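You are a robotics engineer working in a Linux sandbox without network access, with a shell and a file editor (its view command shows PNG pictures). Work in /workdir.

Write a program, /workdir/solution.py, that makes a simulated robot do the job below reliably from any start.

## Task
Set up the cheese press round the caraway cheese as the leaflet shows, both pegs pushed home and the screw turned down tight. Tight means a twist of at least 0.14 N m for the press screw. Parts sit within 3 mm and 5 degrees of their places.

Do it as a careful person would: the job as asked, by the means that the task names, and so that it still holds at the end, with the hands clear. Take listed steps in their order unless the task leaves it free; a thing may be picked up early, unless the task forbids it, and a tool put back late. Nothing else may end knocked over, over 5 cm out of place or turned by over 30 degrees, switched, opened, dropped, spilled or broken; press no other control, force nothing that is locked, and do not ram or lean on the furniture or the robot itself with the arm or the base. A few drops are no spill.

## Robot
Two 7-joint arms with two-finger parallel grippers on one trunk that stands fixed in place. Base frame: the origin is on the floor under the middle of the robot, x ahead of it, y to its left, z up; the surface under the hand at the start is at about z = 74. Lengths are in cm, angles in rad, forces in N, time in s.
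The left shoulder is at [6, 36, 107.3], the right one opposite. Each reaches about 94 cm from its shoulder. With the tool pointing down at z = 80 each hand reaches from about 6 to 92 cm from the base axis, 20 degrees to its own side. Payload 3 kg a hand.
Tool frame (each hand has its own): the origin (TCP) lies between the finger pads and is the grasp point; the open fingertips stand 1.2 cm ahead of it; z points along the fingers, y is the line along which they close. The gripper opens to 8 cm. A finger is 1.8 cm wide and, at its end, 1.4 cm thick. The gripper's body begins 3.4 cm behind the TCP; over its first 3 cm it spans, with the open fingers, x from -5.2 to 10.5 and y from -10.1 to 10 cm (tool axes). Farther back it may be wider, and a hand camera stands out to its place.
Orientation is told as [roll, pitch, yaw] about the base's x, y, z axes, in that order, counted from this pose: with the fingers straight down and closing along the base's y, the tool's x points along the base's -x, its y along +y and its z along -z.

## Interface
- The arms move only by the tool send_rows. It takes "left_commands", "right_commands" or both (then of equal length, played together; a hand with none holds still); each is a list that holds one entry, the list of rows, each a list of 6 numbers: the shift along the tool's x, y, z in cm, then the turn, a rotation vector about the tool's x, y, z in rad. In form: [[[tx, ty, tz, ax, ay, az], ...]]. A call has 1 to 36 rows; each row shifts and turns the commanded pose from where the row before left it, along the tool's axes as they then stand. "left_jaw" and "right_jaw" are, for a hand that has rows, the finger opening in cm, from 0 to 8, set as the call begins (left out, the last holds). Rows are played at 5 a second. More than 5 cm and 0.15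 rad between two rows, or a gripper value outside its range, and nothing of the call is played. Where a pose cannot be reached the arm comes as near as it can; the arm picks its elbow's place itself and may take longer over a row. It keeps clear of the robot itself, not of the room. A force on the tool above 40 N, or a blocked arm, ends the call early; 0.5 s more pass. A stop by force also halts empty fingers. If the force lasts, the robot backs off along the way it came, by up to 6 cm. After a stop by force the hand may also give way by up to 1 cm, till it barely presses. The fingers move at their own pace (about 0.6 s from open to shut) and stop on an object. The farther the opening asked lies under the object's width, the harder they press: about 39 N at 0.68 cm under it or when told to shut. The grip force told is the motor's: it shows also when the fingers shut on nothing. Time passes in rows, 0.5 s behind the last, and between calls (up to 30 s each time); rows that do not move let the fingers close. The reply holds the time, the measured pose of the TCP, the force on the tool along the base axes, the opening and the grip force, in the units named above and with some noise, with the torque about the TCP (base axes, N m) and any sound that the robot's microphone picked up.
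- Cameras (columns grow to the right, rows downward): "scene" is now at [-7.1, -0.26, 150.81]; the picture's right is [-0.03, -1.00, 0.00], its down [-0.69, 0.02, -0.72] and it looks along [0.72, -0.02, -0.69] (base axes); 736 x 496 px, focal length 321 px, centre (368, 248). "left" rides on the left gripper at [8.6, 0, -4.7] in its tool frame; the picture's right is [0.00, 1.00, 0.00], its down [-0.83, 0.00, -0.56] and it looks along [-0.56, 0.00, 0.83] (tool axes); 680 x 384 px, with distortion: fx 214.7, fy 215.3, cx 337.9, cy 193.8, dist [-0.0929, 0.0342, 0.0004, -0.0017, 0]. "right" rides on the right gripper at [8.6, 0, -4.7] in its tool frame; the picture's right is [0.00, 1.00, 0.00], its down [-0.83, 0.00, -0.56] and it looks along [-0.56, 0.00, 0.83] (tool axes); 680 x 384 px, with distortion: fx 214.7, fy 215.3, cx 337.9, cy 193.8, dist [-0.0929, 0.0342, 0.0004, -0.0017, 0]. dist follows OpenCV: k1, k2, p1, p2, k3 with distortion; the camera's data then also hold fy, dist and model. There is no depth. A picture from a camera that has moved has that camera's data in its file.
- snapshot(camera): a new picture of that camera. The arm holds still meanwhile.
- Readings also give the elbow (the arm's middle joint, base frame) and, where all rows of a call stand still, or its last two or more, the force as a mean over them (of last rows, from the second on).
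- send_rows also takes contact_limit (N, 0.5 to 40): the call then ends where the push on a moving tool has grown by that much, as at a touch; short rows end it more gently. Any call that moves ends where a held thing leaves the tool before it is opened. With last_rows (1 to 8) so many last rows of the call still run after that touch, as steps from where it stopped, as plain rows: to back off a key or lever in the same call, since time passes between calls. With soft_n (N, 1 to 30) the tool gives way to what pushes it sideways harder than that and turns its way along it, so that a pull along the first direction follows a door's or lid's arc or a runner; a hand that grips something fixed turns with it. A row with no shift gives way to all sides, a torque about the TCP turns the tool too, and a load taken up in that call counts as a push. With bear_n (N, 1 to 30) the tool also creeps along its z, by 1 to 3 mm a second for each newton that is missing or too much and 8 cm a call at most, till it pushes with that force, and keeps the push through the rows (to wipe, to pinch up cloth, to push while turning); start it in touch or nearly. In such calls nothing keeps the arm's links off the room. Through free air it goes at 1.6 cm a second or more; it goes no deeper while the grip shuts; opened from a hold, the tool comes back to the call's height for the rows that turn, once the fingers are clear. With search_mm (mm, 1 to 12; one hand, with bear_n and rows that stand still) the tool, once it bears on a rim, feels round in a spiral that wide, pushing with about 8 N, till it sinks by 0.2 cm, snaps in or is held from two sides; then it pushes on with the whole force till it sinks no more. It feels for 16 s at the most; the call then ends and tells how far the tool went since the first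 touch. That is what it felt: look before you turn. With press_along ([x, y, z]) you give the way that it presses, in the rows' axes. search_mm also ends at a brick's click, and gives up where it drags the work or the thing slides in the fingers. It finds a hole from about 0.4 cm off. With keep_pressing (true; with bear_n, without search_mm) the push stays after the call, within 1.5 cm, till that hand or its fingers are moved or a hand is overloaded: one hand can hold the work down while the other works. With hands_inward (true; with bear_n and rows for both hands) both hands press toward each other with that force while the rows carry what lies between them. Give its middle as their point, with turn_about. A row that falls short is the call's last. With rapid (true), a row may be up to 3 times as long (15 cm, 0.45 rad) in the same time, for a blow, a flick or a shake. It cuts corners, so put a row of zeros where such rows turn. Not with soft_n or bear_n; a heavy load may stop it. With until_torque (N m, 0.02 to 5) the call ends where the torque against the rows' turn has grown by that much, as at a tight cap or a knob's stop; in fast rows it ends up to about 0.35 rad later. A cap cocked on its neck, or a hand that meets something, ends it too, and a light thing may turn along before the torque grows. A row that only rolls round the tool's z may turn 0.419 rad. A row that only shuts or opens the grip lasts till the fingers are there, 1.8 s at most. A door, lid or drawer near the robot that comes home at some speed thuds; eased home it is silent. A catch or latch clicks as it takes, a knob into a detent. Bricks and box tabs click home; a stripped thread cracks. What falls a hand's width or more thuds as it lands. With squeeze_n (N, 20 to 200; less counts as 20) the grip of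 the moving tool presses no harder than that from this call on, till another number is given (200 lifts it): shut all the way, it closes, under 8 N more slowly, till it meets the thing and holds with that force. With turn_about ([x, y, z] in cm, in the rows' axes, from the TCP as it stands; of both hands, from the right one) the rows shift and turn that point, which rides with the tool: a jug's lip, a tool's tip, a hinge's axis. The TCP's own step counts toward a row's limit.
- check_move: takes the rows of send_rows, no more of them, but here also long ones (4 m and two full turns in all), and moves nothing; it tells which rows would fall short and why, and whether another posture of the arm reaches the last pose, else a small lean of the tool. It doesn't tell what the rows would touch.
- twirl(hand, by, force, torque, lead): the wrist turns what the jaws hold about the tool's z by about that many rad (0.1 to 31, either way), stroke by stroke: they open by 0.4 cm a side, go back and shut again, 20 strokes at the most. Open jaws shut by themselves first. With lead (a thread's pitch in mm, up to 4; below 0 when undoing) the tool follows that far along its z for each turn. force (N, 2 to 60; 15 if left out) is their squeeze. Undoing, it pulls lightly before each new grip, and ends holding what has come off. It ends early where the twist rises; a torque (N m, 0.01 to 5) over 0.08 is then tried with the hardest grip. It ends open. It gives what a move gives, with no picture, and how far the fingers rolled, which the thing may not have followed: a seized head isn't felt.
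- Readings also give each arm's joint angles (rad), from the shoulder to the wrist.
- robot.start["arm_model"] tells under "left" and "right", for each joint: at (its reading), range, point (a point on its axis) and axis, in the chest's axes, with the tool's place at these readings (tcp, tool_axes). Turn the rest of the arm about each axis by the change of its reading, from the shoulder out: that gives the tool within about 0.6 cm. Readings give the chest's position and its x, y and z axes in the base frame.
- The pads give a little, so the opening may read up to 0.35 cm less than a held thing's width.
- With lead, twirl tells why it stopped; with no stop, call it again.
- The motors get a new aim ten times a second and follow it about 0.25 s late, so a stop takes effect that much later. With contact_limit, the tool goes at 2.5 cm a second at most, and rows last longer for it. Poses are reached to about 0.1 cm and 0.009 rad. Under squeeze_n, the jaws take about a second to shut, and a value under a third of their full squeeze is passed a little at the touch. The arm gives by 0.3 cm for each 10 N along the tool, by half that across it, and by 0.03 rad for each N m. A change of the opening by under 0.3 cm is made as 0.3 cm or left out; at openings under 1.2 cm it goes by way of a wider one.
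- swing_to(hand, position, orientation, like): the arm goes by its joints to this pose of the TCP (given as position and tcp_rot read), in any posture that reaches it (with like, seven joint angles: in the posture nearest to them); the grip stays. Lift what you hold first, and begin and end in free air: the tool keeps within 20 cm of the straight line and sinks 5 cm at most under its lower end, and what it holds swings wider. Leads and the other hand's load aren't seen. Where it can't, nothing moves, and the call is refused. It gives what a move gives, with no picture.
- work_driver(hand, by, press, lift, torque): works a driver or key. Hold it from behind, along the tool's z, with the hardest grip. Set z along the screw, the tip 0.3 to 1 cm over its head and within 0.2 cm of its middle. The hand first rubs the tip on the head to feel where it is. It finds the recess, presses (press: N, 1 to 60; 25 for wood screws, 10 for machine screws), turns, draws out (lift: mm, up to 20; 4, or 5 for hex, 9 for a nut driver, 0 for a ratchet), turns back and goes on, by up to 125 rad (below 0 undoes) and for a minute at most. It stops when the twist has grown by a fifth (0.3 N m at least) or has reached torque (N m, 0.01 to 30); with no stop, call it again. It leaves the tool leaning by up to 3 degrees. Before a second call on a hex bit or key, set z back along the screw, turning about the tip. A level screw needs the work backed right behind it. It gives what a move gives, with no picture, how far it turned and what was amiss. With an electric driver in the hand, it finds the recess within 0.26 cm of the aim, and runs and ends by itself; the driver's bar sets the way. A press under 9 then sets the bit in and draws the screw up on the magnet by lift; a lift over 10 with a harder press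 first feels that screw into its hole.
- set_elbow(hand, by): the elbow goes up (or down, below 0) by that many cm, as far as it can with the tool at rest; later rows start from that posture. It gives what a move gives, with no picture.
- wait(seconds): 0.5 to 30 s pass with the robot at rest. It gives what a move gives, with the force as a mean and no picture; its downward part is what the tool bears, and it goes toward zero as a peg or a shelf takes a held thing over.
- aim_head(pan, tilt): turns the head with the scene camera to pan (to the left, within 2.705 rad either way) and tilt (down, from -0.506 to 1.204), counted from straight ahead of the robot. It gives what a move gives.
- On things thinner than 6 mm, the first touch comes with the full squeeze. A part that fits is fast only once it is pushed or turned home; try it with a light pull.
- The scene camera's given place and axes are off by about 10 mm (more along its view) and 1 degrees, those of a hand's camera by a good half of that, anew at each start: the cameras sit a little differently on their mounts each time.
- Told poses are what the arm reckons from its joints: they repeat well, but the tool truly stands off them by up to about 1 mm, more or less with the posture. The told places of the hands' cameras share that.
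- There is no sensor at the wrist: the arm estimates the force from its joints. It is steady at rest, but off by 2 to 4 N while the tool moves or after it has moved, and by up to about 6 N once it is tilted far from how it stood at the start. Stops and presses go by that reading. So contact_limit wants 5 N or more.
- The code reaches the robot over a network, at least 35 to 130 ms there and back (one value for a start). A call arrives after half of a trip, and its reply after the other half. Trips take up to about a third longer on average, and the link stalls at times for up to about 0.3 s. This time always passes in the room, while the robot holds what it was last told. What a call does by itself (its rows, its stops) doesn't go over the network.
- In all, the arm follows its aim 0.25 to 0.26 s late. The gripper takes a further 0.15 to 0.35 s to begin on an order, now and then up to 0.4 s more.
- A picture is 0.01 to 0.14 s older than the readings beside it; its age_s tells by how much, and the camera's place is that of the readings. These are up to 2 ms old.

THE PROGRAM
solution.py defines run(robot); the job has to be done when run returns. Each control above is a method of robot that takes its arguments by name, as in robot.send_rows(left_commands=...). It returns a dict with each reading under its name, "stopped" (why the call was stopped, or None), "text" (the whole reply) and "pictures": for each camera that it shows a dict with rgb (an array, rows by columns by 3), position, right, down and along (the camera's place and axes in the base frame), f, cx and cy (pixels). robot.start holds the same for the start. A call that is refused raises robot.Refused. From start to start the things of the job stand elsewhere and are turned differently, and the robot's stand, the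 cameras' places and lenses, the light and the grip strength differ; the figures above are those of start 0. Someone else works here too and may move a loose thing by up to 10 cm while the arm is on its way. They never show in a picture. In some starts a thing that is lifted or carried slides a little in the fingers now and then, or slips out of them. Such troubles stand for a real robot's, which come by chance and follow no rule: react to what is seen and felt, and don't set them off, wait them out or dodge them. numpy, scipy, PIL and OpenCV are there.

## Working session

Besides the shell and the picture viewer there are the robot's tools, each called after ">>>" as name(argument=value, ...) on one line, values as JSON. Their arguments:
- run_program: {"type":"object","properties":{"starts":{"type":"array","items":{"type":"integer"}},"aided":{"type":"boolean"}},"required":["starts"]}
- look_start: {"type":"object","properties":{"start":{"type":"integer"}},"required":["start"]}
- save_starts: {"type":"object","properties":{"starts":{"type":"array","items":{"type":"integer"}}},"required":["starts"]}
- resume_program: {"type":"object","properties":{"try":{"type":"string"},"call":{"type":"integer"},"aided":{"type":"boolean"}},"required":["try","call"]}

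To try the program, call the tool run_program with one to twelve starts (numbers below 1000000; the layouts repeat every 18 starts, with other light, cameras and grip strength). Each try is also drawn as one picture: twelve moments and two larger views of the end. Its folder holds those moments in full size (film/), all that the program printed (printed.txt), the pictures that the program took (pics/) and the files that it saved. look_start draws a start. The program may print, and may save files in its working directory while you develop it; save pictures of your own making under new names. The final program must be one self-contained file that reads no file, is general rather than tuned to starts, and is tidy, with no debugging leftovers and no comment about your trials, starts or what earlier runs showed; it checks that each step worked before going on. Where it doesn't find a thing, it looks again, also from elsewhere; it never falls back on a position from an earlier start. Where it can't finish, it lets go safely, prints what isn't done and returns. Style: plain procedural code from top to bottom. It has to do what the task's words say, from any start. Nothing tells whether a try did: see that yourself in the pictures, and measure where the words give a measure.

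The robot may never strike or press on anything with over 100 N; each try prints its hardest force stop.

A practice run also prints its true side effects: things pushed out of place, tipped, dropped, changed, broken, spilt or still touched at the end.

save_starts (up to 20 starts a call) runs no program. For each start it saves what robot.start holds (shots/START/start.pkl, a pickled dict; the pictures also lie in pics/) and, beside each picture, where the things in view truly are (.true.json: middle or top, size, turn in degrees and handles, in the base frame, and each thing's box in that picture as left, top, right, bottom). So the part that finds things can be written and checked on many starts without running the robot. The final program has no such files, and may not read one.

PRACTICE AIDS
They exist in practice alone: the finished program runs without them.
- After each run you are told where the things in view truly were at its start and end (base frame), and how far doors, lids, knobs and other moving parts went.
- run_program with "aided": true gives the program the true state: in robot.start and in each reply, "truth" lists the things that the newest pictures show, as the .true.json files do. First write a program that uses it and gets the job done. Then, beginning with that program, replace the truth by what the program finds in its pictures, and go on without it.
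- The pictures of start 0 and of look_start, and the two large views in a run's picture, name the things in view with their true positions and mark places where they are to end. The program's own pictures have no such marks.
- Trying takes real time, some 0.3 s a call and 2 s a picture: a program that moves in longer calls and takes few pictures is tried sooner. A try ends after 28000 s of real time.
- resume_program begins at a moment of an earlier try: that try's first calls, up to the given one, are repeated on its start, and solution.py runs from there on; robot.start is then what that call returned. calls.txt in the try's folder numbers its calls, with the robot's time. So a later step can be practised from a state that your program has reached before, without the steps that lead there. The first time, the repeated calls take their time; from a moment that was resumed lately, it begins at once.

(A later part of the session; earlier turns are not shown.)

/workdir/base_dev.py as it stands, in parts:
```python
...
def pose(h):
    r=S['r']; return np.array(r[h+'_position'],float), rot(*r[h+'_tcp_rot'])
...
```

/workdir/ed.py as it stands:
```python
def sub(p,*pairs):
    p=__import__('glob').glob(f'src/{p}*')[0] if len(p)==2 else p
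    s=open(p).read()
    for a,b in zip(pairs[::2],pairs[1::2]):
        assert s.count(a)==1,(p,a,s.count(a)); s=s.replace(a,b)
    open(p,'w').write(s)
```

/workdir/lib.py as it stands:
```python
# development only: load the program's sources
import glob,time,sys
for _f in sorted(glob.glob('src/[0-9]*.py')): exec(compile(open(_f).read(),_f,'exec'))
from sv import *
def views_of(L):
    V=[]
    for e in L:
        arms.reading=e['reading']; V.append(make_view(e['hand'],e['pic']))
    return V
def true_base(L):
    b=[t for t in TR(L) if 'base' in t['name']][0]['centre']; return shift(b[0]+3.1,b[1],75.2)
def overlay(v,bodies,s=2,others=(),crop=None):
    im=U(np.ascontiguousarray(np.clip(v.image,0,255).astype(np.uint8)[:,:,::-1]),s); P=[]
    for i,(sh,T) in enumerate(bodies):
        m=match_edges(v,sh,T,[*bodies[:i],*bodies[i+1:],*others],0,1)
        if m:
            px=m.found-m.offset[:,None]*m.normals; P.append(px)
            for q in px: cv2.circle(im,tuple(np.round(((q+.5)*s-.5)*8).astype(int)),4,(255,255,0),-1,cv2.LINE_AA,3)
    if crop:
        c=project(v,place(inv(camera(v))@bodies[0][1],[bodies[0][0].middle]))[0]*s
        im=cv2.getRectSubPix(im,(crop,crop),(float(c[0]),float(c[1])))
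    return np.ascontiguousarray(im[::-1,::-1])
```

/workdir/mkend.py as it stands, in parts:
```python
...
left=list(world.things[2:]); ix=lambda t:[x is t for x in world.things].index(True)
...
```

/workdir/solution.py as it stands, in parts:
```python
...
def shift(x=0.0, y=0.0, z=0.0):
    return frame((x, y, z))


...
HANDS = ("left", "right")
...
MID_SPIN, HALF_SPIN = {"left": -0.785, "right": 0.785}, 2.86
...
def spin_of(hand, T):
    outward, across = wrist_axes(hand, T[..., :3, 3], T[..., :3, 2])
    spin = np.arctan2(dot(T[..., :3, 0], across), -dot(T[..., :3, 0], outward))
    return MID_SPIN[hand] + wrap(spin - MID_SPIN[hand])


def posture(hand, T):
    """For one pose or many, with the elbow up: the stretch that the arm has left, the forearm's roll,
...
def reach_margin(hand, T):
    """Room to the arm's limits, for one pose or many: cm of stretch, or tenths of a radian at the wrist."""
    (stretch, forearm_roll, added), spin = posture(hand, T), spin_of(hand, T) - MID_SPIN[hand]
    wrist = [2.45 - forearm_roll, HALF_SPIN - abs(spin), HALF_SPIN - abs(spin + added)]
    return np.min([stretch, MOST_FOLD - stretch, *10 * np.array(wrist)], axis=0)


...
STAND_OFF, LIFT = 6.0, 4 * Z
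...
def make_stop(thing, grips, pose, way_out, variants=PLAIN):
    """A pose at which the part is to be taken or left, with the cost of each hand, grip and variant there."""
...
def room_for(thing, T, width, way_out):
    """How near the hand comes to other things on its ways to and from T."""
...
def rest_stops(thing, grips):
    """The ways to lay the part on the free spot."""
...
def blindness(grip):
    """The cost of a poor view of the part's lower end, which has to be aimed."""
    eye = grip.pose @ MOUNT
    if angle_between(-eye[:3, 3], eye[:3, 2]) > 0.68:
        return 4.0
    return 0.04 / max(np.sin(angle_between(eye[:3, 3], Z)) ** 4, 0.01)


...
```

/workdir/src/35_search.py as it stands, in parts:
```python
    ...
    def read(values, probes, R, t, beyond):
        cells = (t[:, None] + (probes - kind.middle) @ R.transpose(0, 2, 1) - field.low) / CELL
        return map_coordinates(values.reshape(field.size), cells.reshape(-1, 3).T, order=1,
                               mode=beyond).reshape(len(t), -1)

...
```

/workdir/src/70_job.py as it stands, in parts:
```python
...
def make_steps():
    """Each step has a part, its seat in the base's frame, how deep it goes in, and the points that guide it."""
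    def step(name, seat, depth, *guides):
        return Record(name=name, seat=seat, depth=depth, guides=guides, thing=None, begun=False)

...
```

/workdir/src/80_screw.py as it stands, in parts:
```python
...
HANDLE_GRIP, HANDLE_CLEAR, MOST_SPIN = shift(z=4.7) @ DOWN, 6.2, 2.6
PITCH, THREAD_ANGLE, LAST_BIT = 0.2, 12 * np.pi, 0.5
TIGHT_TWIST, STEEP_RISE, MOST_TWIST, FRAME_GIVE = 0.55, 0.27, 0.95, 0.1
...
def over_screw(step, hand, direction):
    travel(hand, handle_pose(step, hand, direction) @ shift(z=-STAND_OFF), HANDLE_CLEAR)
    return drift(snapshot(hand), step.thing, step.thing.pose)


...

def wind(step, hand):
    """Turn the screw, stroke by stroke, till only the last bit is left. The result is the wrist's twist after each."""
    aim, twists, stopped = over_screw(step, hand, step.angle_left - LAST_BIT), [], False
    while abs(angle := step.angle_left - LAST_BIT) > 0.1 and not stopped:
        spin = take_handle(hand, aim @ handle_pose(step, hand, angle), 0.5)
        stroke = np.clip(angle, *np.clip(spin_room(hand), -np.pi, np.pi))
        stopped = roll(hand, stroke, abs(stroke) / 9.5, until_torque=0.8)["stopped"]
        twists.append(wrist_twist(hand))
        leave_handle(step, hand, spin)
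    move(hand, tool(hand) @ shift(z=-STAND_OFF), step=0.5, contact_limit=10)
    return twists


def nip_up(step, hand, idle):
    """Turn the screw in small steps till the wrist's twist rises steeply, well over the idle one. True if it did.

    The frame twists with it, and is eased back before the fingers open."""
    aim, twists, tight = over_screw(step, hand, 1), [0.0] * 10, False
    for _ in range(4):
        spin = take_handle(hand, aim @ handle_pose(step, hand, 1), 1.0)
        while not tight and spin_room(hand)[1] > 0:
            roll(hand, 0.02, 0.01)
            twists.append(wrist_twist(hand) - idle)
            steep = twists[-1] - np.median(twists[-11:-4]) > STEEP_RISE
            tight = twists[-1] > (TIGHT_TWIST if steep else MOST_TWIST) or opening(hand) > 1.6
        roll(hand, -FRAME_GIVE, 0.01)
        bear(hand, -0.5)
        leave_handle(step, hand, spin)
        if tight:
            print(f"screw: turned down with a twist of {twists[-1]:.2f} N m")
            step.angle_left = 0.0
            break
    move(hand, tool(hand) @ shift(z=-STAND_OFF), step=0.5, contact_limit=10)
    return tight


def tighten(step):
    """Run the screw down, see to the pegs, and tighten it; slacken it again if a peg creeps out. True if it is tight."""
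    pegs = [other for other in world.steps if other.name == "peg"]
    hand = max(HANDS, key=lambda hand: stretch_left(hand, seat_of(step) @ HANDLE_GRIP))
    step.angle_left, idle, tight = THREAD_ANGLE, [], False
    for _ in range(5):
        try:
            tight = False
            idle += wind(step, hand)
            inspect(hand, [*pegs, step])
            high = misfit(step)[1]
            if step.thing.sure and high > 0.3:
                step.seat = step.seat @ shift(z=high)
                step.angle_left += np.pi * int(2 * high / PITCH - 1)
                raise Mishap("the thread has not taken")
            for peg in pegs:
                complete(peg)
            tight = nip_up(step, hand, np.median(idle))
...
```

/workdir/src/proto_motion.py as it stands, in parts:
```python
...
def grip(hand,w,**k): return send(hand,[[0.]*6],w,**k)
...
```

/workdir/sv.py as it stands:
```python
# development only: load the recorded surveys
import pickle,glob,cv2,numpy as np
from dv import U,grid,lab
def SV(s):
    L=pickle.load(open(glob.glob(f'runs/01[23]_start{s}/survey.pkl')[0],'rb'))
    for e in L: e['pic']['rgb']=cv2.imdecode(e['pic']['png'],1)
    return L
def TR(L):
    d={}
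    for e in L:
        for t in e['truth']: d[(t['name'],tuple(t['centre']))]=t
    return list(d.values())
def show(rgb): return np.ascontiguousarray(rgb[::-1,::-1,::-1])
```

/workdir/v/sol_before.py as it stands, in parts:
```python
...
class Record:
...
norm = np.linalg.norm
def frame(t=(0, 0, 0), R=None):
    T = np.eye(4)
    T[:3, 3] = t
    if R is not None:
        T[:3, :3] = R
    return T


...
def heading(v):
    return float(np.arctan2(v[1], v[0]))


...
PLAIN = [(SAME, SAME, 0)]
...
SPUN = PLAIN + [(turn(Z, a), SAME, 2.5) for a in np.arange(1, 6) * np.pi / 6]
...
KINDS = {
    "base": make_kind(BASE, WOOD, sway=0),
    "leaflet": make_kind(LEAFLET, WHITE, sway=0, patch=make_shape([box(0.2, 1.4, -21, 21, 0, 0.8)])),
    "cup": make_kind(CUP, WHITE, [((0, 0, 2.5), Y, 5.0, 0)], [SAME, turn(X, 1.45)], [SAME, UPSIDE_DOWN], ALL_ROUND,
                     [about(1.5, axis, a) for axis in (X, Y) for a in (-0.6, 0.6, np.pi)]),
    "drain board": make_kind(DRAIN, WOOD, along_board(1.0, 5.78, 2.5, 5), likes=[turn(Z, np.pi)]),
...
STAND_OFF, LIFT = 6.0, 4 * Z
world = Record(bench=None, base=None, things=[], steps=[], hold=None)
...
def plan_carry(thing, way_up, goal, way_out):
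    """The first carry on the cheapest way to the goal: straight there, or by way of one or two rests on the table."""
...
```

View /workdir/v/screw_angle2.png

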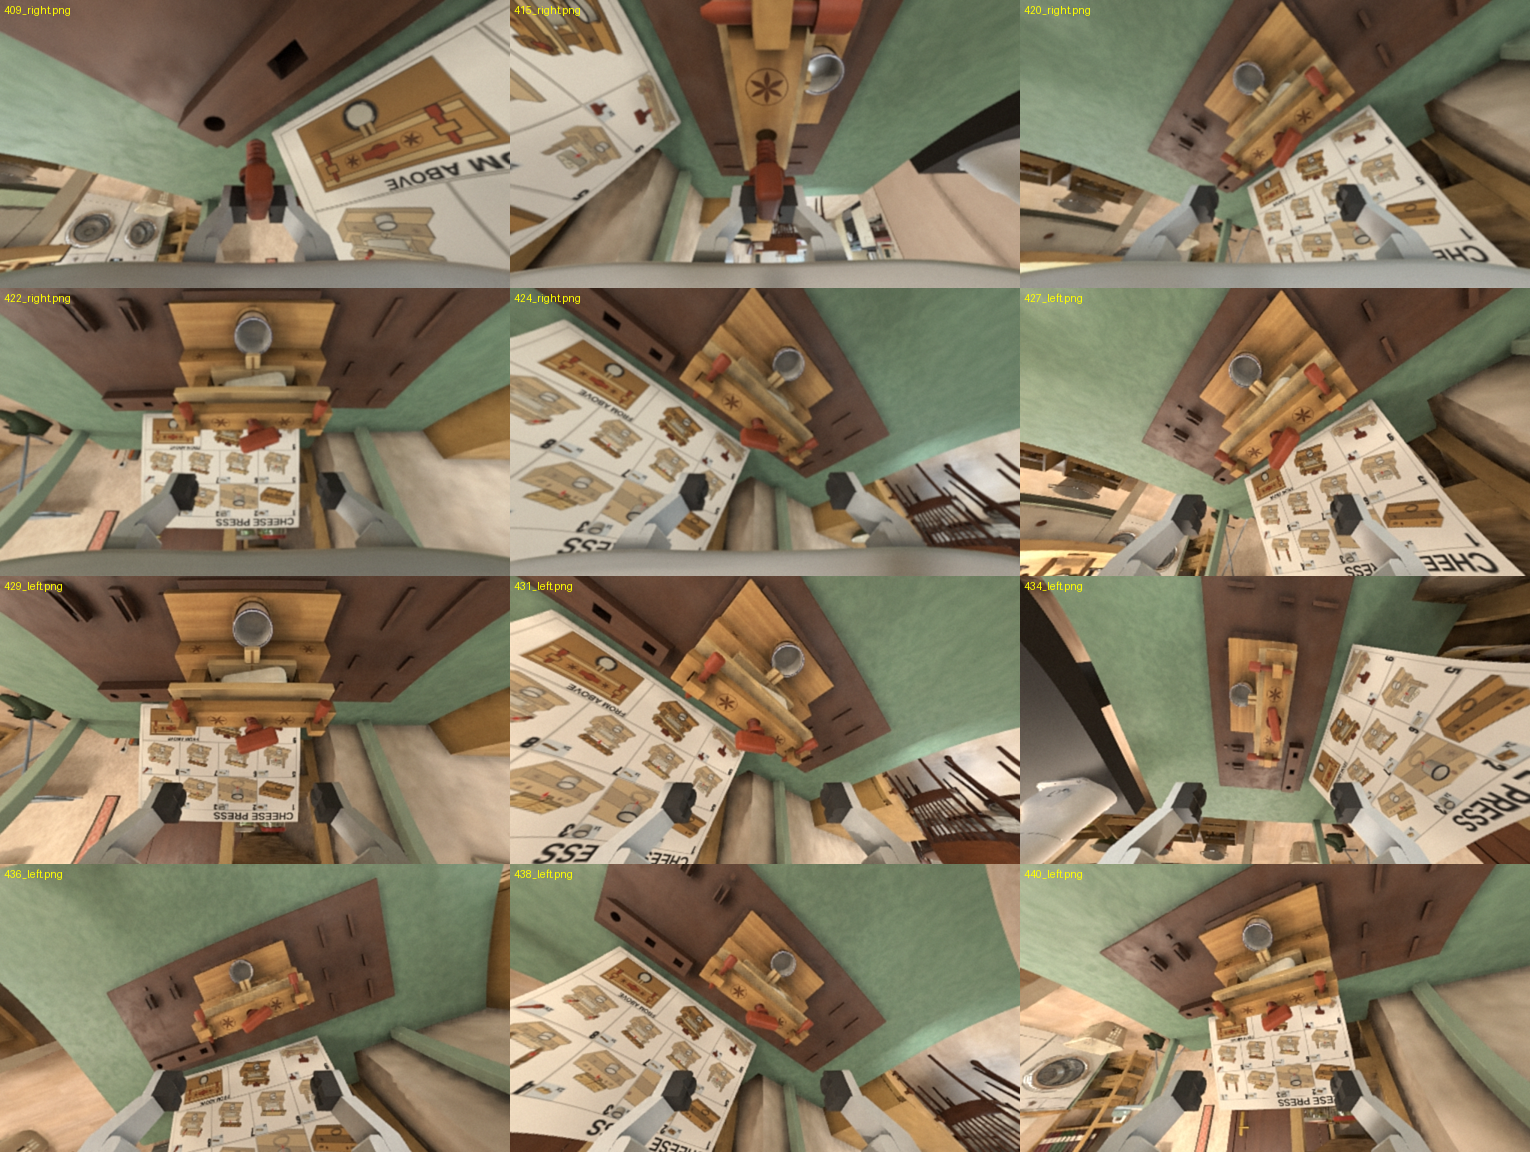

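```bash
cd /workdir && export OMP_NUM_THREADS=1 OPENBLAS_NUM_THREADS=1; ls *.py; python3 - <<'E'
import pickle
r=pickle.load(open('v/res0.pkl','rb')); print(type(r), r if not isinstance(r,dict) else list(r)[:20])
E
cat t_plan.py 2>/dev/null | head -50; cat mkend.py; cat mk.sh
```

```text
ba.py
base_dev.py
dev_hooks.py
dv.py
ed.py
fitdims.py
lib.py
mk134.py
mkend.py
rp.py
solution.py
sv.py
t_134.py
t_134b.py
t_143.py
t_base.py
t_bear.py
t_cal.py
t_cal0.py
t_call.py
t_ch.py
t_ch2.py
t_col.py
t_edge.py
t_end.py
t_field.py
t_fin.py
t_find.py
t_fing.py
t_fix.py
t_g.py
t_h.py
t_hole.py
t_hole_new.py
t_insp.py
t_lay.py
t_lid.py
t_mem.py
t_ortho.py
t_pad.py
t_pad2.py
t_pad3.py
t_pad4.py
t_pad5.py
t_peg.py
t_peg2.py
t_pegcal.py
t_plan.py
t_post.py
t_pyaw.py
t_pyaw2.py
t_sag.py
t_sag2.py
t_scr.py
t_search.py
t_sh.py
t_slip.py
t_surv.py
t_time.py
t_tq.py
t_watch.py
t_why.py
tab.py
tr.py
tri.py
up.py
x1.py
<class 'list'> [('leaflet', array([[ 9.99905493e-01,  1.37477985e-02,  6.09497284e-05,
         8.11451145e+01],
       [-1.37478005e-02,  9.99905494e-01,  3.38964633e-05,
        -1.03535286e+01],
       [-6.04779665e-05, -3.47311846e-05,  9.99999998e-01,
         7.42193287e+01],
       [ 0.00000000e+00,  0.00000000e+00,  0.00000000e+00,
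         1.00000000e+00]])), ('pressing board', array([[-9.99962554e-01,  1.65506483e-03, -8.49418201e-03,
         7.35159762e+01],
       [-1.61681676e-03, -9.99988533e-01, -4.50774872e-03,
         2.45625077e+01],
       [-8.50154522e-03, -4.49384639e-03,  9.99953763e-01,
         7.60163995e+01],
       [ 0.00000000e+00,  0.00000000e+00,  0.00000000e+00,
         1.00000000e+00]])), ('crossbar', array([[ 9.99971493e-01, -1.60800414e-03, -7.37743397e-03,
         6.60244681e+01],
       [ 1.58080455e-03,  9.99991938e-01, -3.69121381e-03,
         2.45265967e+01],
       [ 7.38330998e-03,  3.67944631e-03,  9.99965974e-01,
         7.59951189e+01],
       [ 0.00000000e+00,  0.00000000e+00,  0.00000000e+00,
         1.00000000e+00]])), ('drain board', array([[ 9.99996434e-01, -3.89025299e-04, -2.64193343e-03,
         5.75425714e+01],
       [ 3.70652970e-04,  9.99975772e-01, -6.95105503e-03,
         2.45219503e+01],
       [ 2.64457356e-03,  6.95005101e-03,  9.99972351e-01,
         7.59429767e+01],
       [ 0.00000000e+00,  0.00000000e+00,  0.00000000e+00,
         1.00000000e+00]])), ('cheese', array([[ 9.99842788e-01, -1.14350075e-02, -1.35513672e-02,
         6.50172936e+01],
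       [ 1.12206743e-02,  9.99812397e-01, -1.57882200e-02,
        -1.79177969e+01],
       [ 1.37293633e-02,  1.56336824e-02,  9.99783523e-01,
         7.51985731e+01],
       [ 0.00000000e+00,  0.00000000e+00,  0.00000000e+00,
         1.00000000e+00]])), ('post', array([[-9.99998841e-01, -7.87353710e-04, -1.30314040e-03,
         7.29973583e+01],
       [ 7.91842474e-04, -9.99993743e-01, -3.44765107e-03,
        -2.18887081e+01],
       [-1.30041773e-03, -3.44867896e-03,  9.99993208e-01,
         7.52805540e+01],
       [ 0.00000000e+00,  0.00000000e+00,  0.00000000e+00,
         1.00000000e+00]])), ('post', array([[-9.99675218e-01,  2.54145731e-02,  1.88629290e-03,
         7.29976868e+01],
       [-2.54154877e-02, -9.99676867e-01, -4.62502345e-04,
        -1.54424603e+01],
       [ 1.87392907e-03, -5.10293186e-04,  9.99998114e-01,
         7.52628993e+01],
       [ 0.00000000e+00,  0.00000000e+00,  0.00000000e+00,
         1.00000000e+00]])), ('cup', array([[ 9.43265110e-01, -3.31611202e-01, -1.68802460e-02,
         6.50559098e+01],
       [ 3.31624936e-01,  9.43409061e-01, -2.06040946e-03,
        -2.78619351e+01],
       [ 1.66082319e-02, -3.65439815e-03,  9.99855396e-01,
         7.52013860e+01],
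       [ 0.00000000e+00,  0.00000000e+00,  0.00000000e+00,
         1.00000000e+00]])), ('screw', array([[ 9.80878538e-01,  5.96973032e-02,  1.85239103e-01,
         7.48935766e+01],
       [ 1.94330500e-01, -2.48446868e-01, -9.48951954e-01,
        -3.54164458e+01],
       [-1.06277975e-02,  9.66804213e-01, -2.55297207e-01,
         7.59930250e+01],
       [ 0.00000000e+00,  0.00000000e+00,  0.00000000e+00,
         1.00000000e+00]])), ('peg', array([[-4.64547617e-03,  5.54810288e-03, -9.99973819e-01,
         5.85191222e+01],
       [-9.66443219e-01, -2.56862050e-01,  3.06457210e-03,
        -1.59473367e+01],
       [-2.56838322e-01,  9.66432153e-01,  6.55517294e-03,
         7.68132226e+01],
       [ 0.00000000e+00,  0.00000000e+00,  0.00000000e+00,
         1.00000000e+00]])), ('peg', array([[-1.14693540e-02,  5.48849399e-03, -9.99919162e-01,
         5.85209577e+01],
       [-8.49709213e-01, -5.27207070e-01,  6.85259686e-03,
        -2.29231349e+01],
       [-5.27126841e-01,  8.49719119e-01,  1.07103484e-02,
         7.68051150e+01],
       [ 0.00000000e+00,  0.00000000e+00,  0.00000000e+00,
         1.00000000e+00]]))]
exec(open('lib.py').read())
C=pickle.load(open('v/cal.pkl','rb'))
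PG=turn(Y,-np.pi/2)
ST=[('cup',shift(-6.72,0,1.6),.5),('drain board',shift(0,0,5.2),.8),('post',shift(0,8,2.7),2.5),('post',shift(0,-8,2.7),2.5),('cheese',shift(0,0,6.4),.5),('pressing board',shift(0,0,9.8),5.7),('crossbar',shift(0,0,11.8),3.7),('peg',shift(2.6,8,14.07)@PG,4.4),('peg',shift(2.6,-8,14.07)@PG,4.4),('screw',shift(0,0,12.2)@turn(Z,np.pi/2),1.4)]
for s in map(int,sys.argv[1:]):
    B,_=C[s]; B=frame(B[:3,3]); world.bench=B; world.things=[Record(name=k,kind=KINDS[k],pose=T,failed=[]) for k,T in [('base',B)]+pickle.load(open(f'v/res{s}.pkl','rb'))]
    done=[]; o=[]; t0=time.time()
    for k,G,d in ST:
        G=B@G; th=min([t for t in world.things if t.name==k and id(t) not in done],key=lambda t:norm(t.pose[:3,3]-G[:3,3])); done.append(id(th))
        p=plan_carry(th,LIFT,G,G[:3,2]*(d+.8))
        route=[p]
        while p and not p.final and len(route)<4: th.pose=p.goal; p=plan_carry(th,LIFT,G,G[:3,2]*(d+.8)); route.append(p)
        if p is None: o.append(k+' NONE')
        else:
            tl=lambda T:np.degrees(np.arccos(-T[2,2]))
            o.append(k[:4]+' '+'>'.join(f"{c.hand[0]}{c.cost:.1f}w{c.grip.width:.0f}t{tl(c.goal@c.grip.pose):.0f}"+(f"y{np.degrees(heading(c.goal[:3,0]))%180:.0f}" if k=="screw" else "") for c in route))
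        th.pose=G
    print(s,B[:2,3].round().astype(int),'|'.join(o),f'{time.time()-t0:.0f}s',flush=True)
# python mkend.py RUN CALL SCREW_DOWN "code": resume a final-build try with everything fitted
import sys,base64,os
exec(open('t_fin.py').read()); REBUILD(sys.argv[1])
left=list(world.things[2:]); ix=lambda t:[x is t for x in world.things].index(True)
world.steps[-1].seat=world.steps[-1].seat@shift(z=-float(sys.argv[3]))
for s in world.steps:
    s.thing=next(t for t in left if t.name==s.name); left=[t for t in left if t is not s.thing]; s.begun=True; s.thing.pose=world.bench@s.seat
st=dict(mount=arms.mount,balance=arms.balance,bench=world.bench,things=[(t.name,t.pose,t.sure,None) for t in world.things],steps=[(ix(s.thing),s.begun,s.seat) for s in world.steps],hold=None)
os.system('./mk.sh')
open('solution.py','a').write(f"import base64\ndef survey():\n    _N[0]={int(sys.argv[2])}; _restore(pickle.loads(base64.b64decode({base64.b64encode(pickle.dumps(st))!r})))\n    exec({sys.argv[4]!r}, globals())\n")
#!/bin/bash
# ./mk.sh | ./mk.sh final | ./mk.sh resume RUN SNAPSHOT [python run after the restore]
cd /workdir
if [ "$1" = final ]; then cat src/[0-9]*.py > solution.py; else cat src/[0-9]*.py dev_hooks.py > solution.py; fi
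if [ "$1" = resume ]; then python - "$2" "$3" "$4" >> solution.py <<'P'
import sys,pickle,glob,base64
R={e['n']:e for e in pickle.load(open(sorted(glob.glob(f'runs/{sys.argv[1]}*/rec.pkl'))[0],'rb'))}
st=dict(R[int(sys.argv[2])]['reply']['state']); st.pop('reading')
print(f"import base64\ndef survey():\n    _N[0]={int(sys.argv[2])}; _restore(pickle.loads(base64.b64decode({base64.b64encode(pickle.dumps(st))!r})))\n    exec({sys.argv[3]!r}, globals())")
P
fi
python -m py_compile solution.py && wc -l solution.py
```

```bash
cd /workdir && export OMP_NUM_THREADS=1 OPENBLAS_NUM_THREADS=1; cat > t_spun.py <<'E'
exec(open('lib.py').read())
C=pickle.load(open('v/cal.pkl','rb'))
for s in map(int,sys.argv[1:]):
    out=[]
    for leav in (SPUN,PLAIN):
        KINDS['screw'].leavings=leav
        B,_=C[s]; B=frame(B[:3,3]); world.bench=B; world.things=[Record(name=k,kind=KINDS[k],pose=T,failed=[]) for k,T in [('base',B)]+pickle.load(open(f'v/res{s}.pkl','rb'))]
        done=[]
        for st in make_steps():
            G=B@st.seat; th=min([t for t in world.things if t.name==st.name and id(t) not in done],key=lambda t:norm(t.pose[:3,3]-G[:3,3])); done.append(id(th))
            if st.name!='screw': th.pose=G
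        t0=time.time()
        p=plan_carry(th,LIFT,G,G[:3,2]*2.1); route=[p]
        while p and not p.final and len(route)<4: th.pose=p.goal; p=plan_carry(th,LIFT,G,G[:3,2]*2.1); route.append(p)
        tl=lambda T:np.degrees(np.arccos(-T[2,2]))
        out.append('NONE' if p is None else '>'.join(f"{c.hand[0]}{c.cost:.1f}w{c.grip.width:.1f}t{tl(c.goal@c.grip.pose):.0f}y{np.degrees(heading(c.goal[:3,0]))%180:.0f}" for c in route)+f' {time.time()-t0:.0f}s')
    print(s,' || '.join(out),flush=True)
E
(python t_spun.py 0 1 2 3 4 5 6 7 8 > v/a.txt & python t_spun.py 9 10 11 12 13 14 15 16 17 > v/b.txt; wait); cat v/a.txt v/b.txt
```

```text
0 r6.6w5.0t60y30 9s || r8.4w5.0t80y90 4s
1 r0.9w1.4t10y90 0s || r0.9w1.4t10y90 0s
2 r1.3w1.4t20y90 1s || r1.3w1.4t20y90 0s
3 r1.7w1.4t3y30>r4.9w5.0t50y90 19s || r1.7w1.4t3y30>r4.9w5.0t50y90 12s
4 r1.8w1.4t3y30>r3.9w5.0t50y90 19s || r1.8w1.4t3y30>r3.9w5.0t50y90 11s
5 r2.6w1.4t47y30>r3.9w5.0t50y90 16s || r2.6w1.4t47y30>r3.9w5.0t50y90 8s
6 r3.6w1.4t3y30>r4.9w5.0t50y90 17s || r3.6w1.4t3y30>r4.9w5.0t50y90 11s
7 r1.7w5.0t3y90>r4.2w5.0t50y90 19s || r1.7w5.0t3y90>r4.2w5.0t50y90 12s
8 r1.0w1.4t10y90 0s || r1.0w1.4t10y90 0s
9 r1.2w1.4t10y90 1s || r1.2w1.4t10y90 0s
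10 r1.9w5.0t3y30>r4.8w5.0t50y90 18s || r1.9w5.0t3y30>r4.8w5.0t50y90 13s
11 r1.2w1.4t3y30>r4.9w5.0t50y90 18s || r1.2w1.4t3y30>r4.9w5.0t50y90 9s
12 r0.8w1.4t0y90 0s || r0.8w1.4t0y90 0s
13 r2.7w1.4t23y30>r4.2w5.0t50y90 17s || r2.7w1.4t23y30>r4.2w5.0t50y90 10s
14 r1.2w1.4t3y30>r6.1w5.0t50y30 22s || r1.2w1.4t3y180>r8.0w5.0t70y90 11s
15 r3.7w1.4t3y30>r4.0w5.0t50y90 16s || r3.7w1.4t3y30>r4.0w5.0t50y90 10s
16 r2.1w5.0t7y30>r4.8w5.0t50y90 20s || r2.1w5.0t7y30>r4.8w5.0t50y90 13s
17 r1.0w1.4t10y90 0s || r1.0w1.4t10y90 0s
```

```bash
cd /workdir && export OMP_NUM_THREADS=1 OPENBLAS_NUM_THREADS=1; grep -n snapshot runs/054_start144/calls.txt | tail -22 | cut -d: -f2 | tr '\n' ';'; echo; sed -n 268,285p runs/054_start144/calls.txt | tr '\n' ';'; echo; cat dev_hooks.py | head -90; cat lg.sh
```

```text
237 468.9 s snapshot;242 483.0 s snapshot;244 485.4 s snapshot;246 487.7 s snapshot;248 504.4 s snapshot;252 512.4 s snapshot;256 523.6 s snapshot;261 537.2 s snapshot;263 539.5 s snapshot;265 541.8 s snapshot;268 552.0 s snapshot;342 693.8 s snapshot;344 696.1 s snapshot;346 698.3 s snapshot;349 710.1 s snapshot;354 720.0 s snapshot;356 722.2 s snapshot;358 724.5 s snapshot;361 735.8 s snapshot;399 786.4 s snapshot;401 788.7 s snapshot;403 790.9 s snapshot;
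268 552.0 s snapshot;269 555.4 s send_rows;270 557.4 s send_rows;271 558.9 s send_rows;272 561.5 s send_rows;273 564.0 s send_rows;274 566.6 s send_rows;275 567.4 s send_rows;276 569.3 s send_rows;277 570.7 s send_rows;278 573.4 s send_rows;279 575.7 s send_rows;280 578.1 s send_rows;281 579.0 s send_rows;282 580.8 s send_rows;283 582.2 s send_rows;284 584.9 s send_rows;285 587.0 s send_rows;


# ======== development only ========
import pickle, time as _time, traceback as _tb
_LOG = open('log.txt', 'w'); _REC = []; _N = [0]; _TRUTH = {}
def dbg(*a): print(_N[0], f"{arms.reading['time_s']:.0f}s", *a, file=_LOG, flush=True)
def _r(v, n=2): return np.round(np.asarray(v, float), n).tolist()
_call = call
def call(control, **a):
    if _N[0] > 1100: raise SystemExit
    r = _call(control, **a); _N[0] += 1
    e = {k: v for k, v in r.items() if k not in ('pictures', 'arm_model')}
    if control == 'snapshot':
        p = dict(r['pictures'][a['camera']]); p['png'] = cv2.imencode('.png', p.pop('rgb'))[1]; e['pic'] = p
        e['state'] = _state()
    _REC.append(dict(n=_N[0], control=control, args=a, reply=e))
    if r.get('stopped'): dbg('   stopped:', r['stopped'][:90])
    if 'sound' in r.get('text', '').lower() or 'thud' in r.get('text', ''): dbg('   text:', [l for l in r['text'].split('\n') if 'ound' in l or 'thud' in l])
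    if control == 'snapshot':
        for t in r.get('truth') or []:
            if 'tilt' in t:
                old = _TRUTH.setdefault(t['name'], [])
                now = (*t['centre'], t['yaw'], t['tilt'])
                if not any(norm(np.subtract(now[:3], o[:3])) < 0.15 and abs(now[3] - o[3]) < 2 and abs(now[4] - o[4]) < 2 for o in old):
                    if len(old) >= (2 if 'peg' in t['name'] or 'post' in t['name'] else 1) and world.base.pose is not None:
                        dbg('   truth', t['name'], _r(np.subtract(now[:3], world.bench[:3, 3])), now[3:])
                    old.append(now)
    return r
def _state():
    h = world.hold
    return dict(mount=dict(arms.mount), balance=dict(arms.balance), bench=world.bench, reading={k: v for k, v in arms.reading.items() if k not in ('pictures', 'arm_model')},
                things=[(t.name, t.pose, t.sure, None) for t in world.things], steps=[(s.thing and [t is s.thing for t in world.things].index(True), s.begun, s.seat) for s in world.steps],
                hold=h and dict(hand=h.hand, i=[t is h.thing for t in world.things].index(True), pose=h.pose, width=h.width))
def _wrap(name, after=None, before=None):
    f = globals()[name]
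    def g(*a, **k):
        b = before(*a, **k) if before else None
        r = f(*a, **k)
        if after: after(r, b, *a, **k)
        return r
    globals()[name] = g
_S = [None]
_wrap('evidence', lambda r, b, *a: _S.__setitem__(0, (r.edges, r.colour)))
_wrap('survey', lambda r, b: dbg('survey', _r(world.bench[:3, 3]), [(t.name[:5], t.sure) for t in world.things[1:] if not t.sure]))
_wrap('find', lambda r, b, t: dbg('found', t.name, _r(place(inv(world.bench) @ t.pose, t.kind.middle)), _r(t.pose[:3, 2])))
_wrap('plan_carry', lambda r, b, t, *a: dbg('PLAN', t.name, r and [(c.hand, round(float(c.cost), 1), _r(c.grip.width), round(float(np.degrees(np.arccos(-(c.goal @ c.grip.pose)[2, 2]))))) for c in [r]], r and not r.final and 'rest' or ''))
_wrap('confirm', lambda r, b, t, h: dbg(' confirm', _r(_S[0]), _r(untwist(inv(b @ frame(t.kind.middle)) @ t.pose @ frame(t.kind.middle)))), lambda t, h: t.pose)
_wrap('grasp', lambda r, b, t, c: dbg(' picked', r.width, c.grip.width, _r(untwist(inv(t.pose @ c.take) @ tool(r.hand)))))
def _held(r, b, h):
    dbg(' held', _r(evidence(h.thing.kind, r.tool @ h.pose, [r], bodies(h.thing)).edges), _r(untwist(h.pose @ inv(b))))
_wrap('measure_hold', _held, lambda h: h.pose)
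_wrap('drift', lambda r, b, v, t, T: dbg(' drift', _r(place(r, T[:3, 3]) - T[:3, 3]), _r(untwist(r)[3:], 3)))
_wrap('hole_of', lambda r, b, post, bar, h, axis: dbg(' hole', _r(r - place(post.pose, HOLE))))
_wrap('push', lambda r, b, h, T, *a: dbg(' push short', round(r, 2), _r((tool(h) - T)[:3, 3]), _r(arms.reading[h + '_force'], 0)))
_wrap('inspect', lambda r, b, h, steps: dbg(' inspect', *[f"{s.name[:3]}{'' if s.thing.sure else '?'}{_r(misfit(s))}".replace(' ', '').replace('0.', '.') for s in steps]))
_wrap('recover', None, lambda: 'Mishap' in _tb.format_exc() and dbg('RECOVER', _tb.format_exc().strip().split('\n')[-1].split(': ', 1)[-1]))
def _restore(st):
    arms.mount = dict(st['mount']); arms.balance = dict(st['balance']); world.bench = st['bench']
    for t, (n, T, s, u) in zip(world.things, st['things']): t.pose, t.sure = T, s
    for s, (i, b, seat) in zip(world.steps, st['steps']): s.thing, s.begun, s.seat = i and world.things[i], b, seat
    h = st['hold']; world.hold = h and Record(hand=h['hand'], thing=world.things[h['i']], pose=h['pose'], width=h['width'])
def TRUE(*names):
    r = _call("snapshot", camera="scene"); _N[0] += 1
    B = np.round(world.bench[:3, 3] * [1, 1, 0]) + [0, 0, 75.2]
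    return ' '.join(f"{t['name'].split()[-1][:4]}{_r(np.array(t['centre']) - B, 1)}{t['yaw']:.0f}/{t['tilt']}".replace(' ', '') for n in names
                    for t in sorted(r['truth'], key=lambda t: t['centre'][1])[:] if n.strip('+-') in t['name'] and (n[-1] not in '+-' or (t['centre'][1] > B[1]) == (n[-1] == '+')))
_run = run
def run(robot):
    t0 = _time.time()
    try: _run(robot)
    except BaseException: dbg(_tb.format_exc()); raise
    finally:
        dbg('end', round(_time.time() - t0), 's real'); pickle.dump(_REC, open('rec.pkl', 'wb'))
_wrap('wind', lambda r, b, s, h: dbg(' wind', h, len(r), _r(np.median(r)) if r else None, _r(s.angle_left)))
_wrap('leave_handle', None, lambda s, h, spin: s.angle_left < 0.7 and dbg(' leave', _r(s.angle_left - spin + spin_of(h, tool(h)), 3)))
#!/bin/bash
# compact log: ./lg.sh RUN[_startS] [grep pattern] [width] [from] [to]
D=runs/$1; [ -d $D ] || D=$(ls -d runs/$1*)
for d in $D; do echo "== $d"; grep -E "${2:-.}" $d/log.txt | awk -v a=${4:-0} -v b=${5:-99999} '$1+0>=a && $1+0<=b' | grep -v 'jar\|switch' | cut -d' ' -f1,3- | sed -E 's/-0\.0([],)])/0\1/g; s/([^0-9])0\.0([],)])/\10\2/g; s/([^0-9])0\./\1./g; s/, /,/g; s/ +/ /g; s/stopped: stopped in/stop/; s/: the force on the tool changed.*//' | cut -c1-${3:-170}; done
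```

```bash
cd /workdir && export OMP_NUM_THREADS=1 OPENBLAS_NUM_THREADS=1; cp -r src v/src_final3; grep -l "def wind" src/*; python - <<'E'
from ed import sub
import glob
n=[f[4:6] for f in glob.glob('src/[0-9]*.py') if 'def wind' in open(f).read()][0]
sub(n,'''def wind(step, hand):
    """Turn the screw, stroke by stroke, till only the last bit is left. The result is the wrist's twist after each."""
    aim, twists, stopped = over_screw(step, hand, step.angle_left - LAST_BIT), [], False
    while abs(angle := step.angle_left - LAST_BIT) > 0.1 and not stopped:
''','''def wind(step, hand, to_leave):
    """Turn the screw, stroke by stroke, till this angle is left. The result is the wrist's twist after each stroke."""
    aim, twists, stopped = over_screw(step, hand, step.angle_left - to_leave), [], False
    while abs(angle := step.angle_left - to_leave) > ASTRAY and not stopped:
''')
sub(n,'''def nip_up(step, hand, idle):''','''def square_up(step, hand):
    """The screw ends as it starts, so turn it back, out of its thread, till the handle lies along the crossbar."""
    back = (np.pi / 2 - heading(step.seat[:3, 0])) % np.pi
    if np.sin(back) > ASTRAY:
        wind(step, hand, THREAD_ANGLE + back)
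        step.angle_left = THREAD_ANGLE


def nip_up(step, hand, idle):''')
sub(n,'PITCH, THREAD_ANGLE, LAST_BIT = 0.2, 12 * np.pi, 0.5','PITCH, THREAD_ANGLE, LAST_BIT, ASTRAY = 0.2, 12 * np.pi, 0.5, 0.05')
sub(n,'''            idle += wind(step, hand)
''','''            if not idle:
                square_up(step, hand)
            idle += wind(step, hand, LAST_BIT)
''')
E
sed -i "s/_wrap('wind', lambda r, b, s, h: /_wrap('wind', lambda r, b, s, h, *a: /" dev_hooks.py
python mkend.py 054_start144 265 0 "s=world.steps[-1]; s.seat=s.seat@turn(Z,np.radians(-60)); s.thing.pose=world.bench@s.seat"
```

```text
src/80_screw.py
1656 solution.py
```

>>> resume_program(try="054_start144", call=265, aided=true)

```text
start 144: the program ran to its end; ended at 851 s after 169 calls; force stops 0; side effects: none; picture: runs/056_start144/film.png
truly, at the start (base frame, cm): whey cup middle [65.0, -28.0, 76.7], turned -90.0 degrees; drain board middle [56.4, 24.5, 76.6], turned -90.0 degrees; press post middle [73.0, -15.5, 81.7], turned -90.0 degrees; press post middle [73.0, -22.0, 81.7], turned -90.0 degrees; caraway cheese middle [65.0, -18.0, 76.9], turned -90.0 degrees; pressing board middle [73.5, 24.5, 76.6], turned -90.0 degrees; press crossbar middle [66.0, 24.5, 76.9], turned -90.0 degrees; press peg middle [55.5, -16.0, 76.8], turned -90.0 degrees; press peg middle [55.5, -23.0, 76.8], turned -90.0 degrees; press screw middle [75.5, -38.1, 75.3], turned 11.0 degrees; cheese press base middle [61.9, 1.0, 78.2], turned -90.0 degrees; dark work board middle [64.0, 1.0, 75.9], turned -90.0 degrees
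truly, at the end (base frame, cm): whey cup middle [58.4, 1.1, 78.3], turned -129.0 degrees; drain board middle [64.0, 1.0, 81.0], turned -90.0 degrees; press post middle [65.1, 8.9, 84.3], turned -90.0 degrees; press post middle [65.0, -7.1, 84.3], turned -90.0 degrees; caraway cheese middle [65.0, 0.9, 83.3], turned -90.0 degrees; pressing board middle [65.1, 1.0, 85.6], turned -91.0 degrees; press crossbar middle [65.1, 0.9, 87.9], turned -91.0 degrees; press peg middle [64.7, 8.9, 89.2], turned -90.0 degrees; press peg middle [64.6, -7.0, 89.2], turned -91.0 degrees; press screw middle [65.1, 0.9, 88.8], turned -153.0 degrees
truly, parts that move: work kitchen light switch turns from 0 (shut) to 14 (open) degrees: 14 at the start, 14 to 14 on the way, 14 at the end; hall light switch turns from 0 (shut) to 14 (open) degrees: 14 at the start, 14 to 14 on the way, 14 at the end
screw: turned down with a twist of 0.66 N m
The press is set up and tight.
```

```bash
cd /workdir && ./lg.sh 056 . 150 | grep -v "truth press p\|truth press cro\|drift" | head -40; python3 - <<'E'
import pickle,numpy as np
R=pickle.load(open('runs/056_start144/rec.pkl','rb'))
for e in R[:24]:
    r=e['reply']; t=[x for x in r.get('truth') or [] if 'screw' in x['name']]
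    print(e['n'],e['control'],np.round(r.get('left_position',0),2),np.round(r.get('left_tcp_rot',[0,0,0])[2],2),r.get('left_width'),r.get('left_force'),r.get('left_wrist_torque',[0,0,0])[2], t and (t[0]['centre'],t[0]['yaw']) if e['control']=='snapshot' else '')
E
```

```text
== runs/056_start144
272 stop row 3 (left hand): the torque grew by the amount asked; the commanded pose is n
274 wind left 1 -.43 37.8
277 truth press screw [-.06,.03,14.78] (-149.0,0)
349 wind left 12 .08 .51
351 truth press screw [-.06,-.07,13.68] (-116.0,0)
355 inspect peg[.07,.14,.03] peg[.08,.13,.01] scr[.0,.0,.01]
365 inspect peg[.07,-.04,.02]
377 inspect peg[.06,-.01,.01]
423 leave -.159
427 truth pressing board [.04,.03,10.38] (-91.0,0)
427 truth press screw [.04,-.07,13.58] (-153.0,0)
431 inspect cup[.08,.06,.01] dra[.06,.07,.01] pos[.09,.05,.0] pos[.05,.03,.01] che[.06,.05,.01] cro[.08,.04,.0] peg[.04,-.07,.01] peg[.04,.04,.02] scr
434 end 607 s real
266 send_rows [ 40.1   38.13 102.61] -0.0 7.99 [0.4, 0.4, -1.7] 0.11 
267 send_rows [64.97  1.01 98.18] -2.62 6.21 [-1.5, 1.5, 1.1] 0.13 
268 snapshot 0 0 None None 0 ([65.1, 1.0, 90.0], -152.0)
269 send_rows [65.02  1.05 92.08] -2.62 6.21 [-1.1, 0.2, 1.1] 0.21 
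270 send_rows [65.01  1.06 92.09] -2.62 1.32 [-1.0, 0.4, 0.8] 0.2 
271 send_rows [64.98  1.07 92.08] -2.62 1.32 [-0.5, -1.0, 8.3] 0.13 
272 send_rows [64.98  1.05 92.19] -2.52 1.35 [-0.5, -0.3, -0.2] -0.43 
273 send_rows [64.99  1.06 92.2 ] -2.5 6.16 [-0.2, 0.0, 0.3] 0.11 
274 send_rows [64.99  1.03 98.17] -2.5 6.16 [-0.4, -0.2, -4.1] 0.01 
275 send_rows [65.04  1.05 98.21] 0.63 6.16 [-0.5, 0.4, 0.4] 0.05 
276 set_elbow [65.01  1.04 98.19] 0.63 6.16 [-0.3, 0.9, -0.7] 0.07 
277 snapshot 0 0 None None 0 ([65.0, 1.0, 90.0], -149.0)
278 send_rows [65.11  1.15 92.09] 0.63 6.16 [-0.9, 0.4, 0.6] 0.21 
279 send_rows [65.1   1.11 92.21] 0.62 1.35 [-1.4, 0.4, 2.9] -0.17 
280 send_rows [65.08  1.12 92.2 ] 0.62 1.32 [-1.3, -0.7, 10.4] -0.2 
281 send_rows [64.97  1.04 91.98] -2.52 1.32 [-2.5, -0.1, 7.5] 0.17 
282 send_rows [64.96  1.04 91.98] -2.52 6.18 [-0.9, 0.8, -0.6] 0.16 
283 send_rows [65.01  1.15 91.55] 0.65 6.18 [-0.3, 0.9, 0.0] 0.01 
284 send_rows [65.04  1.17 91.92] 0.64 6.18 [-0.3, 0.0, -1.6] 0.05 
285 send_rows [65.04  1.16 91.95] 0.63 1.32 [-0.7, -0.4, -1.2] 0.07 
286 send_rows [65.04  1.15 91.94] 0.63 1.32 [-1.1, 1.0, 6.7] 0.06 
287 send_rows [65.01  1.09 91.85] -2.51 1.32 [-3.2, 0.1, 7.4] 0.1 
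288 send_rows [65.02  1.11 91.86] -2.51 6.24 [-1.9, 0.7, 0.2] 0.1 
289 send_rows [65.06  1.24 91.39] 0.65 6.24 [0.5, 1.1, -0.8] 0.13 
```

```bash
cd /workdir && export OMP_NUM_THREADS=1 OPENBLAS_NUM_THREADS=1; cp v/src_final3/80_screw.py src/80_screw.py; diff -rq src v/src_final3; ./mk.sh final; md5sum solution.py; cat > t_spun2.py <<'E'
exec(open('lib.py').read())
C=pickle.load(open('v/cal.pkl','rb'))
s=int(sys.argv[1])
B,_=C[s]; B=frame(B[:3,3]); world.bench=B; world.things=[Record(name=k,kind=KINDS[k],pose=T,failed=[]) for k,T in [('base',B)]+pickle.load(open(f'v/res{s}.pkl','rb'))]
done=[]
for st in make_steps():
    G=B@st.seat; th=min([t for t in world.things if t.name==st.name and id(t) not in done],key=lambda t:norm(t.pose[:3,3]-G[:3,3])); done.append(id(th))
    if st.name!='screw': th.pose=G
print(s,B[:3,3].round())
grips=th.kind.grips; wo=G[:3,2]*2.1
end=make_stop(th,grips,G,wo,PLAIN)
rests=rest_stops(th,grips); start=make_stop(th,grips,th.pose,LIFT,th.kind.takings)
ok=np.min([r.cost.min(2) for r in rests],axis=0); ok0=start.cost.min(2)
rows=[]
for g,grip in enumerate(grips):
    if not np.isfinite(ok[:,g]).any() and not np.isfinite(ok0[:,g]).any(): continue
    for v in range(2):
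        T=end.tools[g,v]; tilt=np.degrees(np.arccos(-T[2,2]))
        if tilt>85 or T[0,2]<-0.1 and abs(T[1,2])<.1: continue
        room=room_for(th,T,grip.width+.7,wo)
        if room<=.1: continue
        for h,hand in enumerate(HANDS):
            passed=(T,T@shift(z=-STAND_OFF),frame(wo)@T)
            st_,fr,ad=map(np.array,zip(*[posture(hand,U) for U in passed])); sp=spin_of(hand,T)-MID_SPIN[hand]
            rows.append((grip.cost+blindness(grip)+np.radians(tilt)**2+.1/room+min(ok[h,g],ok0[h,g]),f"{hand[0]} w{grip.width} t{tilt:.0f} dir{T[:3,2].round(1)} gc{grip.cost:.1f} bl{blindness(grip):.1f} room{room:.2f} rest{ok[h,g]:.1f} st{ok0[h,g]:.1f} reach{min(reach_margin(hand,U) for U in passed):.1f} str{st_.max():.0f} roll{fr.max():.2f} spin{sp:.2f}+{ad[0]:.2f}"))
seen=set()
for c,r in sorted(rows):
    k=r.split(' gc')[0]+r.split('spin')[1][:2]
    if k in seen or not np.isfinite(c): continue
    seen.add(k); print(f'{c:.1f}',r)
    if len(seen)>15: break
E
python t_spun2.py 0 > v/a.txt & python t_spun2.py 14 > v/b.txt; wait; cat v/a.txt v/b.txt
```

```text
1571 solution.py
c890e8e9a0ee2750ea748b280494f6ec  solution.py
0 [65.  1. 75.]
2.6 r w5.0 t50 dir[ 0.8 -0.  -0.6] gc0.6 bl0.0 room1.00 rest1.1 stinf reach-1.3 str23 roll1.79 spin-1.30+-1.70
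2.6 l w5.0 t50 dir[ 0.8 -0.  -0.6] gc0.6 bl0.0 room1.00 rest1.2 stinf reach-1.8 str24 roll1.86 spin1.27+1.76
2.9 r w5.0 t60 dir[ 0.9 -0.  -0.5] gc0.9 bl0.0 room1.00 rest0.8 st1.1 reach-3.6 str24 roll2.02 spin-1.22+-2.00
3.0 l w5.0 t60 dir[ 0.9 -0.  -0.5] gc0.9 bl0.0 room1.00 rest0.9 stinf reach-3.9 str25 roll2.07 spin1.20+2.05
3.1 r w5.0 t70 dir[ 0.9 -0.  -0.3] gc0.9 bl0.0 room1.00 rest0.5 st0.6 reach-5.2 str24 roll2.17 spin-1.10+-2.27
3.2 l w5.0 t70 dir[ 0.9 -0.  -0.3] gc0.9 bl0.0 room1.00 rest0.6 stinf reach-5.5 str26 roll2.21 spin1.09+2.32
3.2 r w5.0 t80 dir[ 1.  -0.  -0.2] gc0.7 bl0.1 room0.68 rest0.4 st0.4 reach-6.4 str25 roll2.27 spin-0.95+-2.53
3.3 l w5.0 t80 dir[ 1.  -0.  -0.2] gc0.7 bl0.1 room0.68 rest0.4 stinf reach-6.7 str26 roll2.31 spin0.95+2.57
7.1 r w5.0 t70 dir[ 0.9 -0.  -0.3] gc0.9 bl4.0 room1.00 rest0.6 st0.6 reach2.8 str24 roll2.17 spin2.04+-2.27
7.1 l w5.0 t70 dir[ 0.9 -0.  -0.3] gc0.9 bl4.0 room1.00 rest0.6 stinf reach2.4 str26 roll2.21 spin-2.05+2.32
7.2 r w5.0 t80 dir[ 1.  -0.  -0.2] gc0.7 bl4.0 room0.68 rest0.4 st0.4 reach1.8 str25 roll2.27 spin2.19+-2.53
7.3 l w5.0 t80 dir[ 1.  -0.  -0.2] gc0.7 bl4.0 room0.68 rest0.4 stinf reach1.4 str26 roll2.31 spin-2.20+2.57
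14 [65.  1. 75.]
2.6 r w5.0 t50 dir[ 0.8 -0.  -0.6] gc0.6 bl0.0 room1.00 rest1.1 st2.2 reach-1.3 str23 roll1.79 spin-1.30+-1.70
2.6 l w5.0 t50 dir[ 0.8 -0.  -0.6] gc0.6 bl0.0 room1.00 rest1.2 st1.5 reach-1.8 str24 roll1.85 spin1.27+1.76
2.9 l w5.0 t60 dir[ 0.9 -0.  -0.5] gc0.3 bl0.0 room1.00 restinf st1.3 reach-3.8 str24 roll2.07 spin1.19+2.05
2.9 r w5.0 t60 dir[ 0.9 -0.  -0.5] gc0.9 bl0.0 room1.00 rest0.8 st1.4 reach-3.6 str24 roll2.02 spin-1.22+-2.00
3.0 r w5.0 t70 dir[ 0.9 -0.  -0.3] gc0.4 bl0.0 room0.95 restinf st1.0 reach-5.1 str24 roll2.17 spin-1.10+-2.27
3.1 r w5.0 t80 dir[ 1.  -0.  -0.2] gc0.4 bl0.1 room0.44 restinf st0.4 reach-6.4 str25 roll2.27 spin-0.95+-2.53
3.2 l w5.0 t70 dir[ 0.9 -0.  -0.3] gc0.9 bl0.0 room1.00 rest0.6 st1.3 reach-5.5 str26 roll2.21 spin1.09+2.32
3.2 l w5.0 t40 dir[ 0.6 -0.  -0.8] gc0.6 bl0.0 room1.00 restinf st2.0 reach1.9 str24 roll1.47 spin1.32+1.35
3.3 l w5.0 t80 dir[ 1.  -0.  -0.2] gc0.7 bl0.1 room0.68 rest0.4 st2.1 reach-6.7 str26 roll2.31 spin0.95+2.57
3.8 r w5.0 t40 dir[ 0.6 -0.  -0.8] gc0.6 bl0.0 room1.00 restinf st2.6 reach2.4 str23 roll1.39 spin-1.35+-1.28
7.1 r w5.0 t70 dir[ 0.9 -0.  -0.3] gc0.9 bl4.0 room1.00 rest0.6 stinf reach2.8 str25 roll2.17 spin2.04+-2.27
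7.1 l w5.0 t70 dir[ 0.9 -0.  -0.3] gc0.9 bl4.0 room1.00 rest0.6 st1.3 reach2.4 str26 roll2.21 spin-2.05+2.32
7.2 r w5.0 t80 dir[ 1.  -0.  -0.2] gc0.7 bl4.0 room0.68 rest0.4 st1.5 reach1.8 str25 roll2.27 spin2.19+-2.53
7.3 l w5.0 t80 dir[ 1.  -0.  -0.2] gc0.7 bl4.0 room0.68 rest0.4 st2.1 reach1.4 str26 roll2.31 spin-2.20+2.57
```

```bash
cd /workdir && export OMP_NUM_THREADS=1 OPENBLAS_NUM_THREADS=1; python mkend.py 054_start144 265 0 "
G=world.bench@world.steps[-1].seat
for hand in ('right','left'):
  for lean in (40,50,60):
    Ts=[G@S@g.pose for g in KINDS['screw'].grips for S in HALF_TURN if g.width==5.0 and blindness(g)<1]
    T=shift(z=5)@next(T for T in Ts if abs(np.degrees(np.arccos(-T[2,2]))-lean)<1 and T[0,2]>0)
    try: travel(hand,T,8)
    except Mishap as m: dbg('MISHAP',m)
    dbg('TEST',hand,lean,_r(reach_margin(hand,T),1),_r(untwist(inv(T)@tool(hand)),3),_r(arms.reading[hand+'_joint angles']),_r(arms.reading[hand+'_elbow'],0))
    move(hand,shift(z=-1.5)@T,step=0.25)
    dbg('TEST  down',_r(untwist(inv(shift(z=-1.5)@T)@tool(hand)),3),_r(arms.reading[hand+'_joint angles']),_r(arms.reading[hand+'_force'],0))
dbg('TEST range',[j['range'] for j in arms.robot.start['arm_model']['right']['joints']] if 'arm_model' in arms.robot.start and 'joints' in arms.robot.start['arm_model']['right'] else '')
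raise Stuck('test')
"
```

```text
1646 solution.py
```

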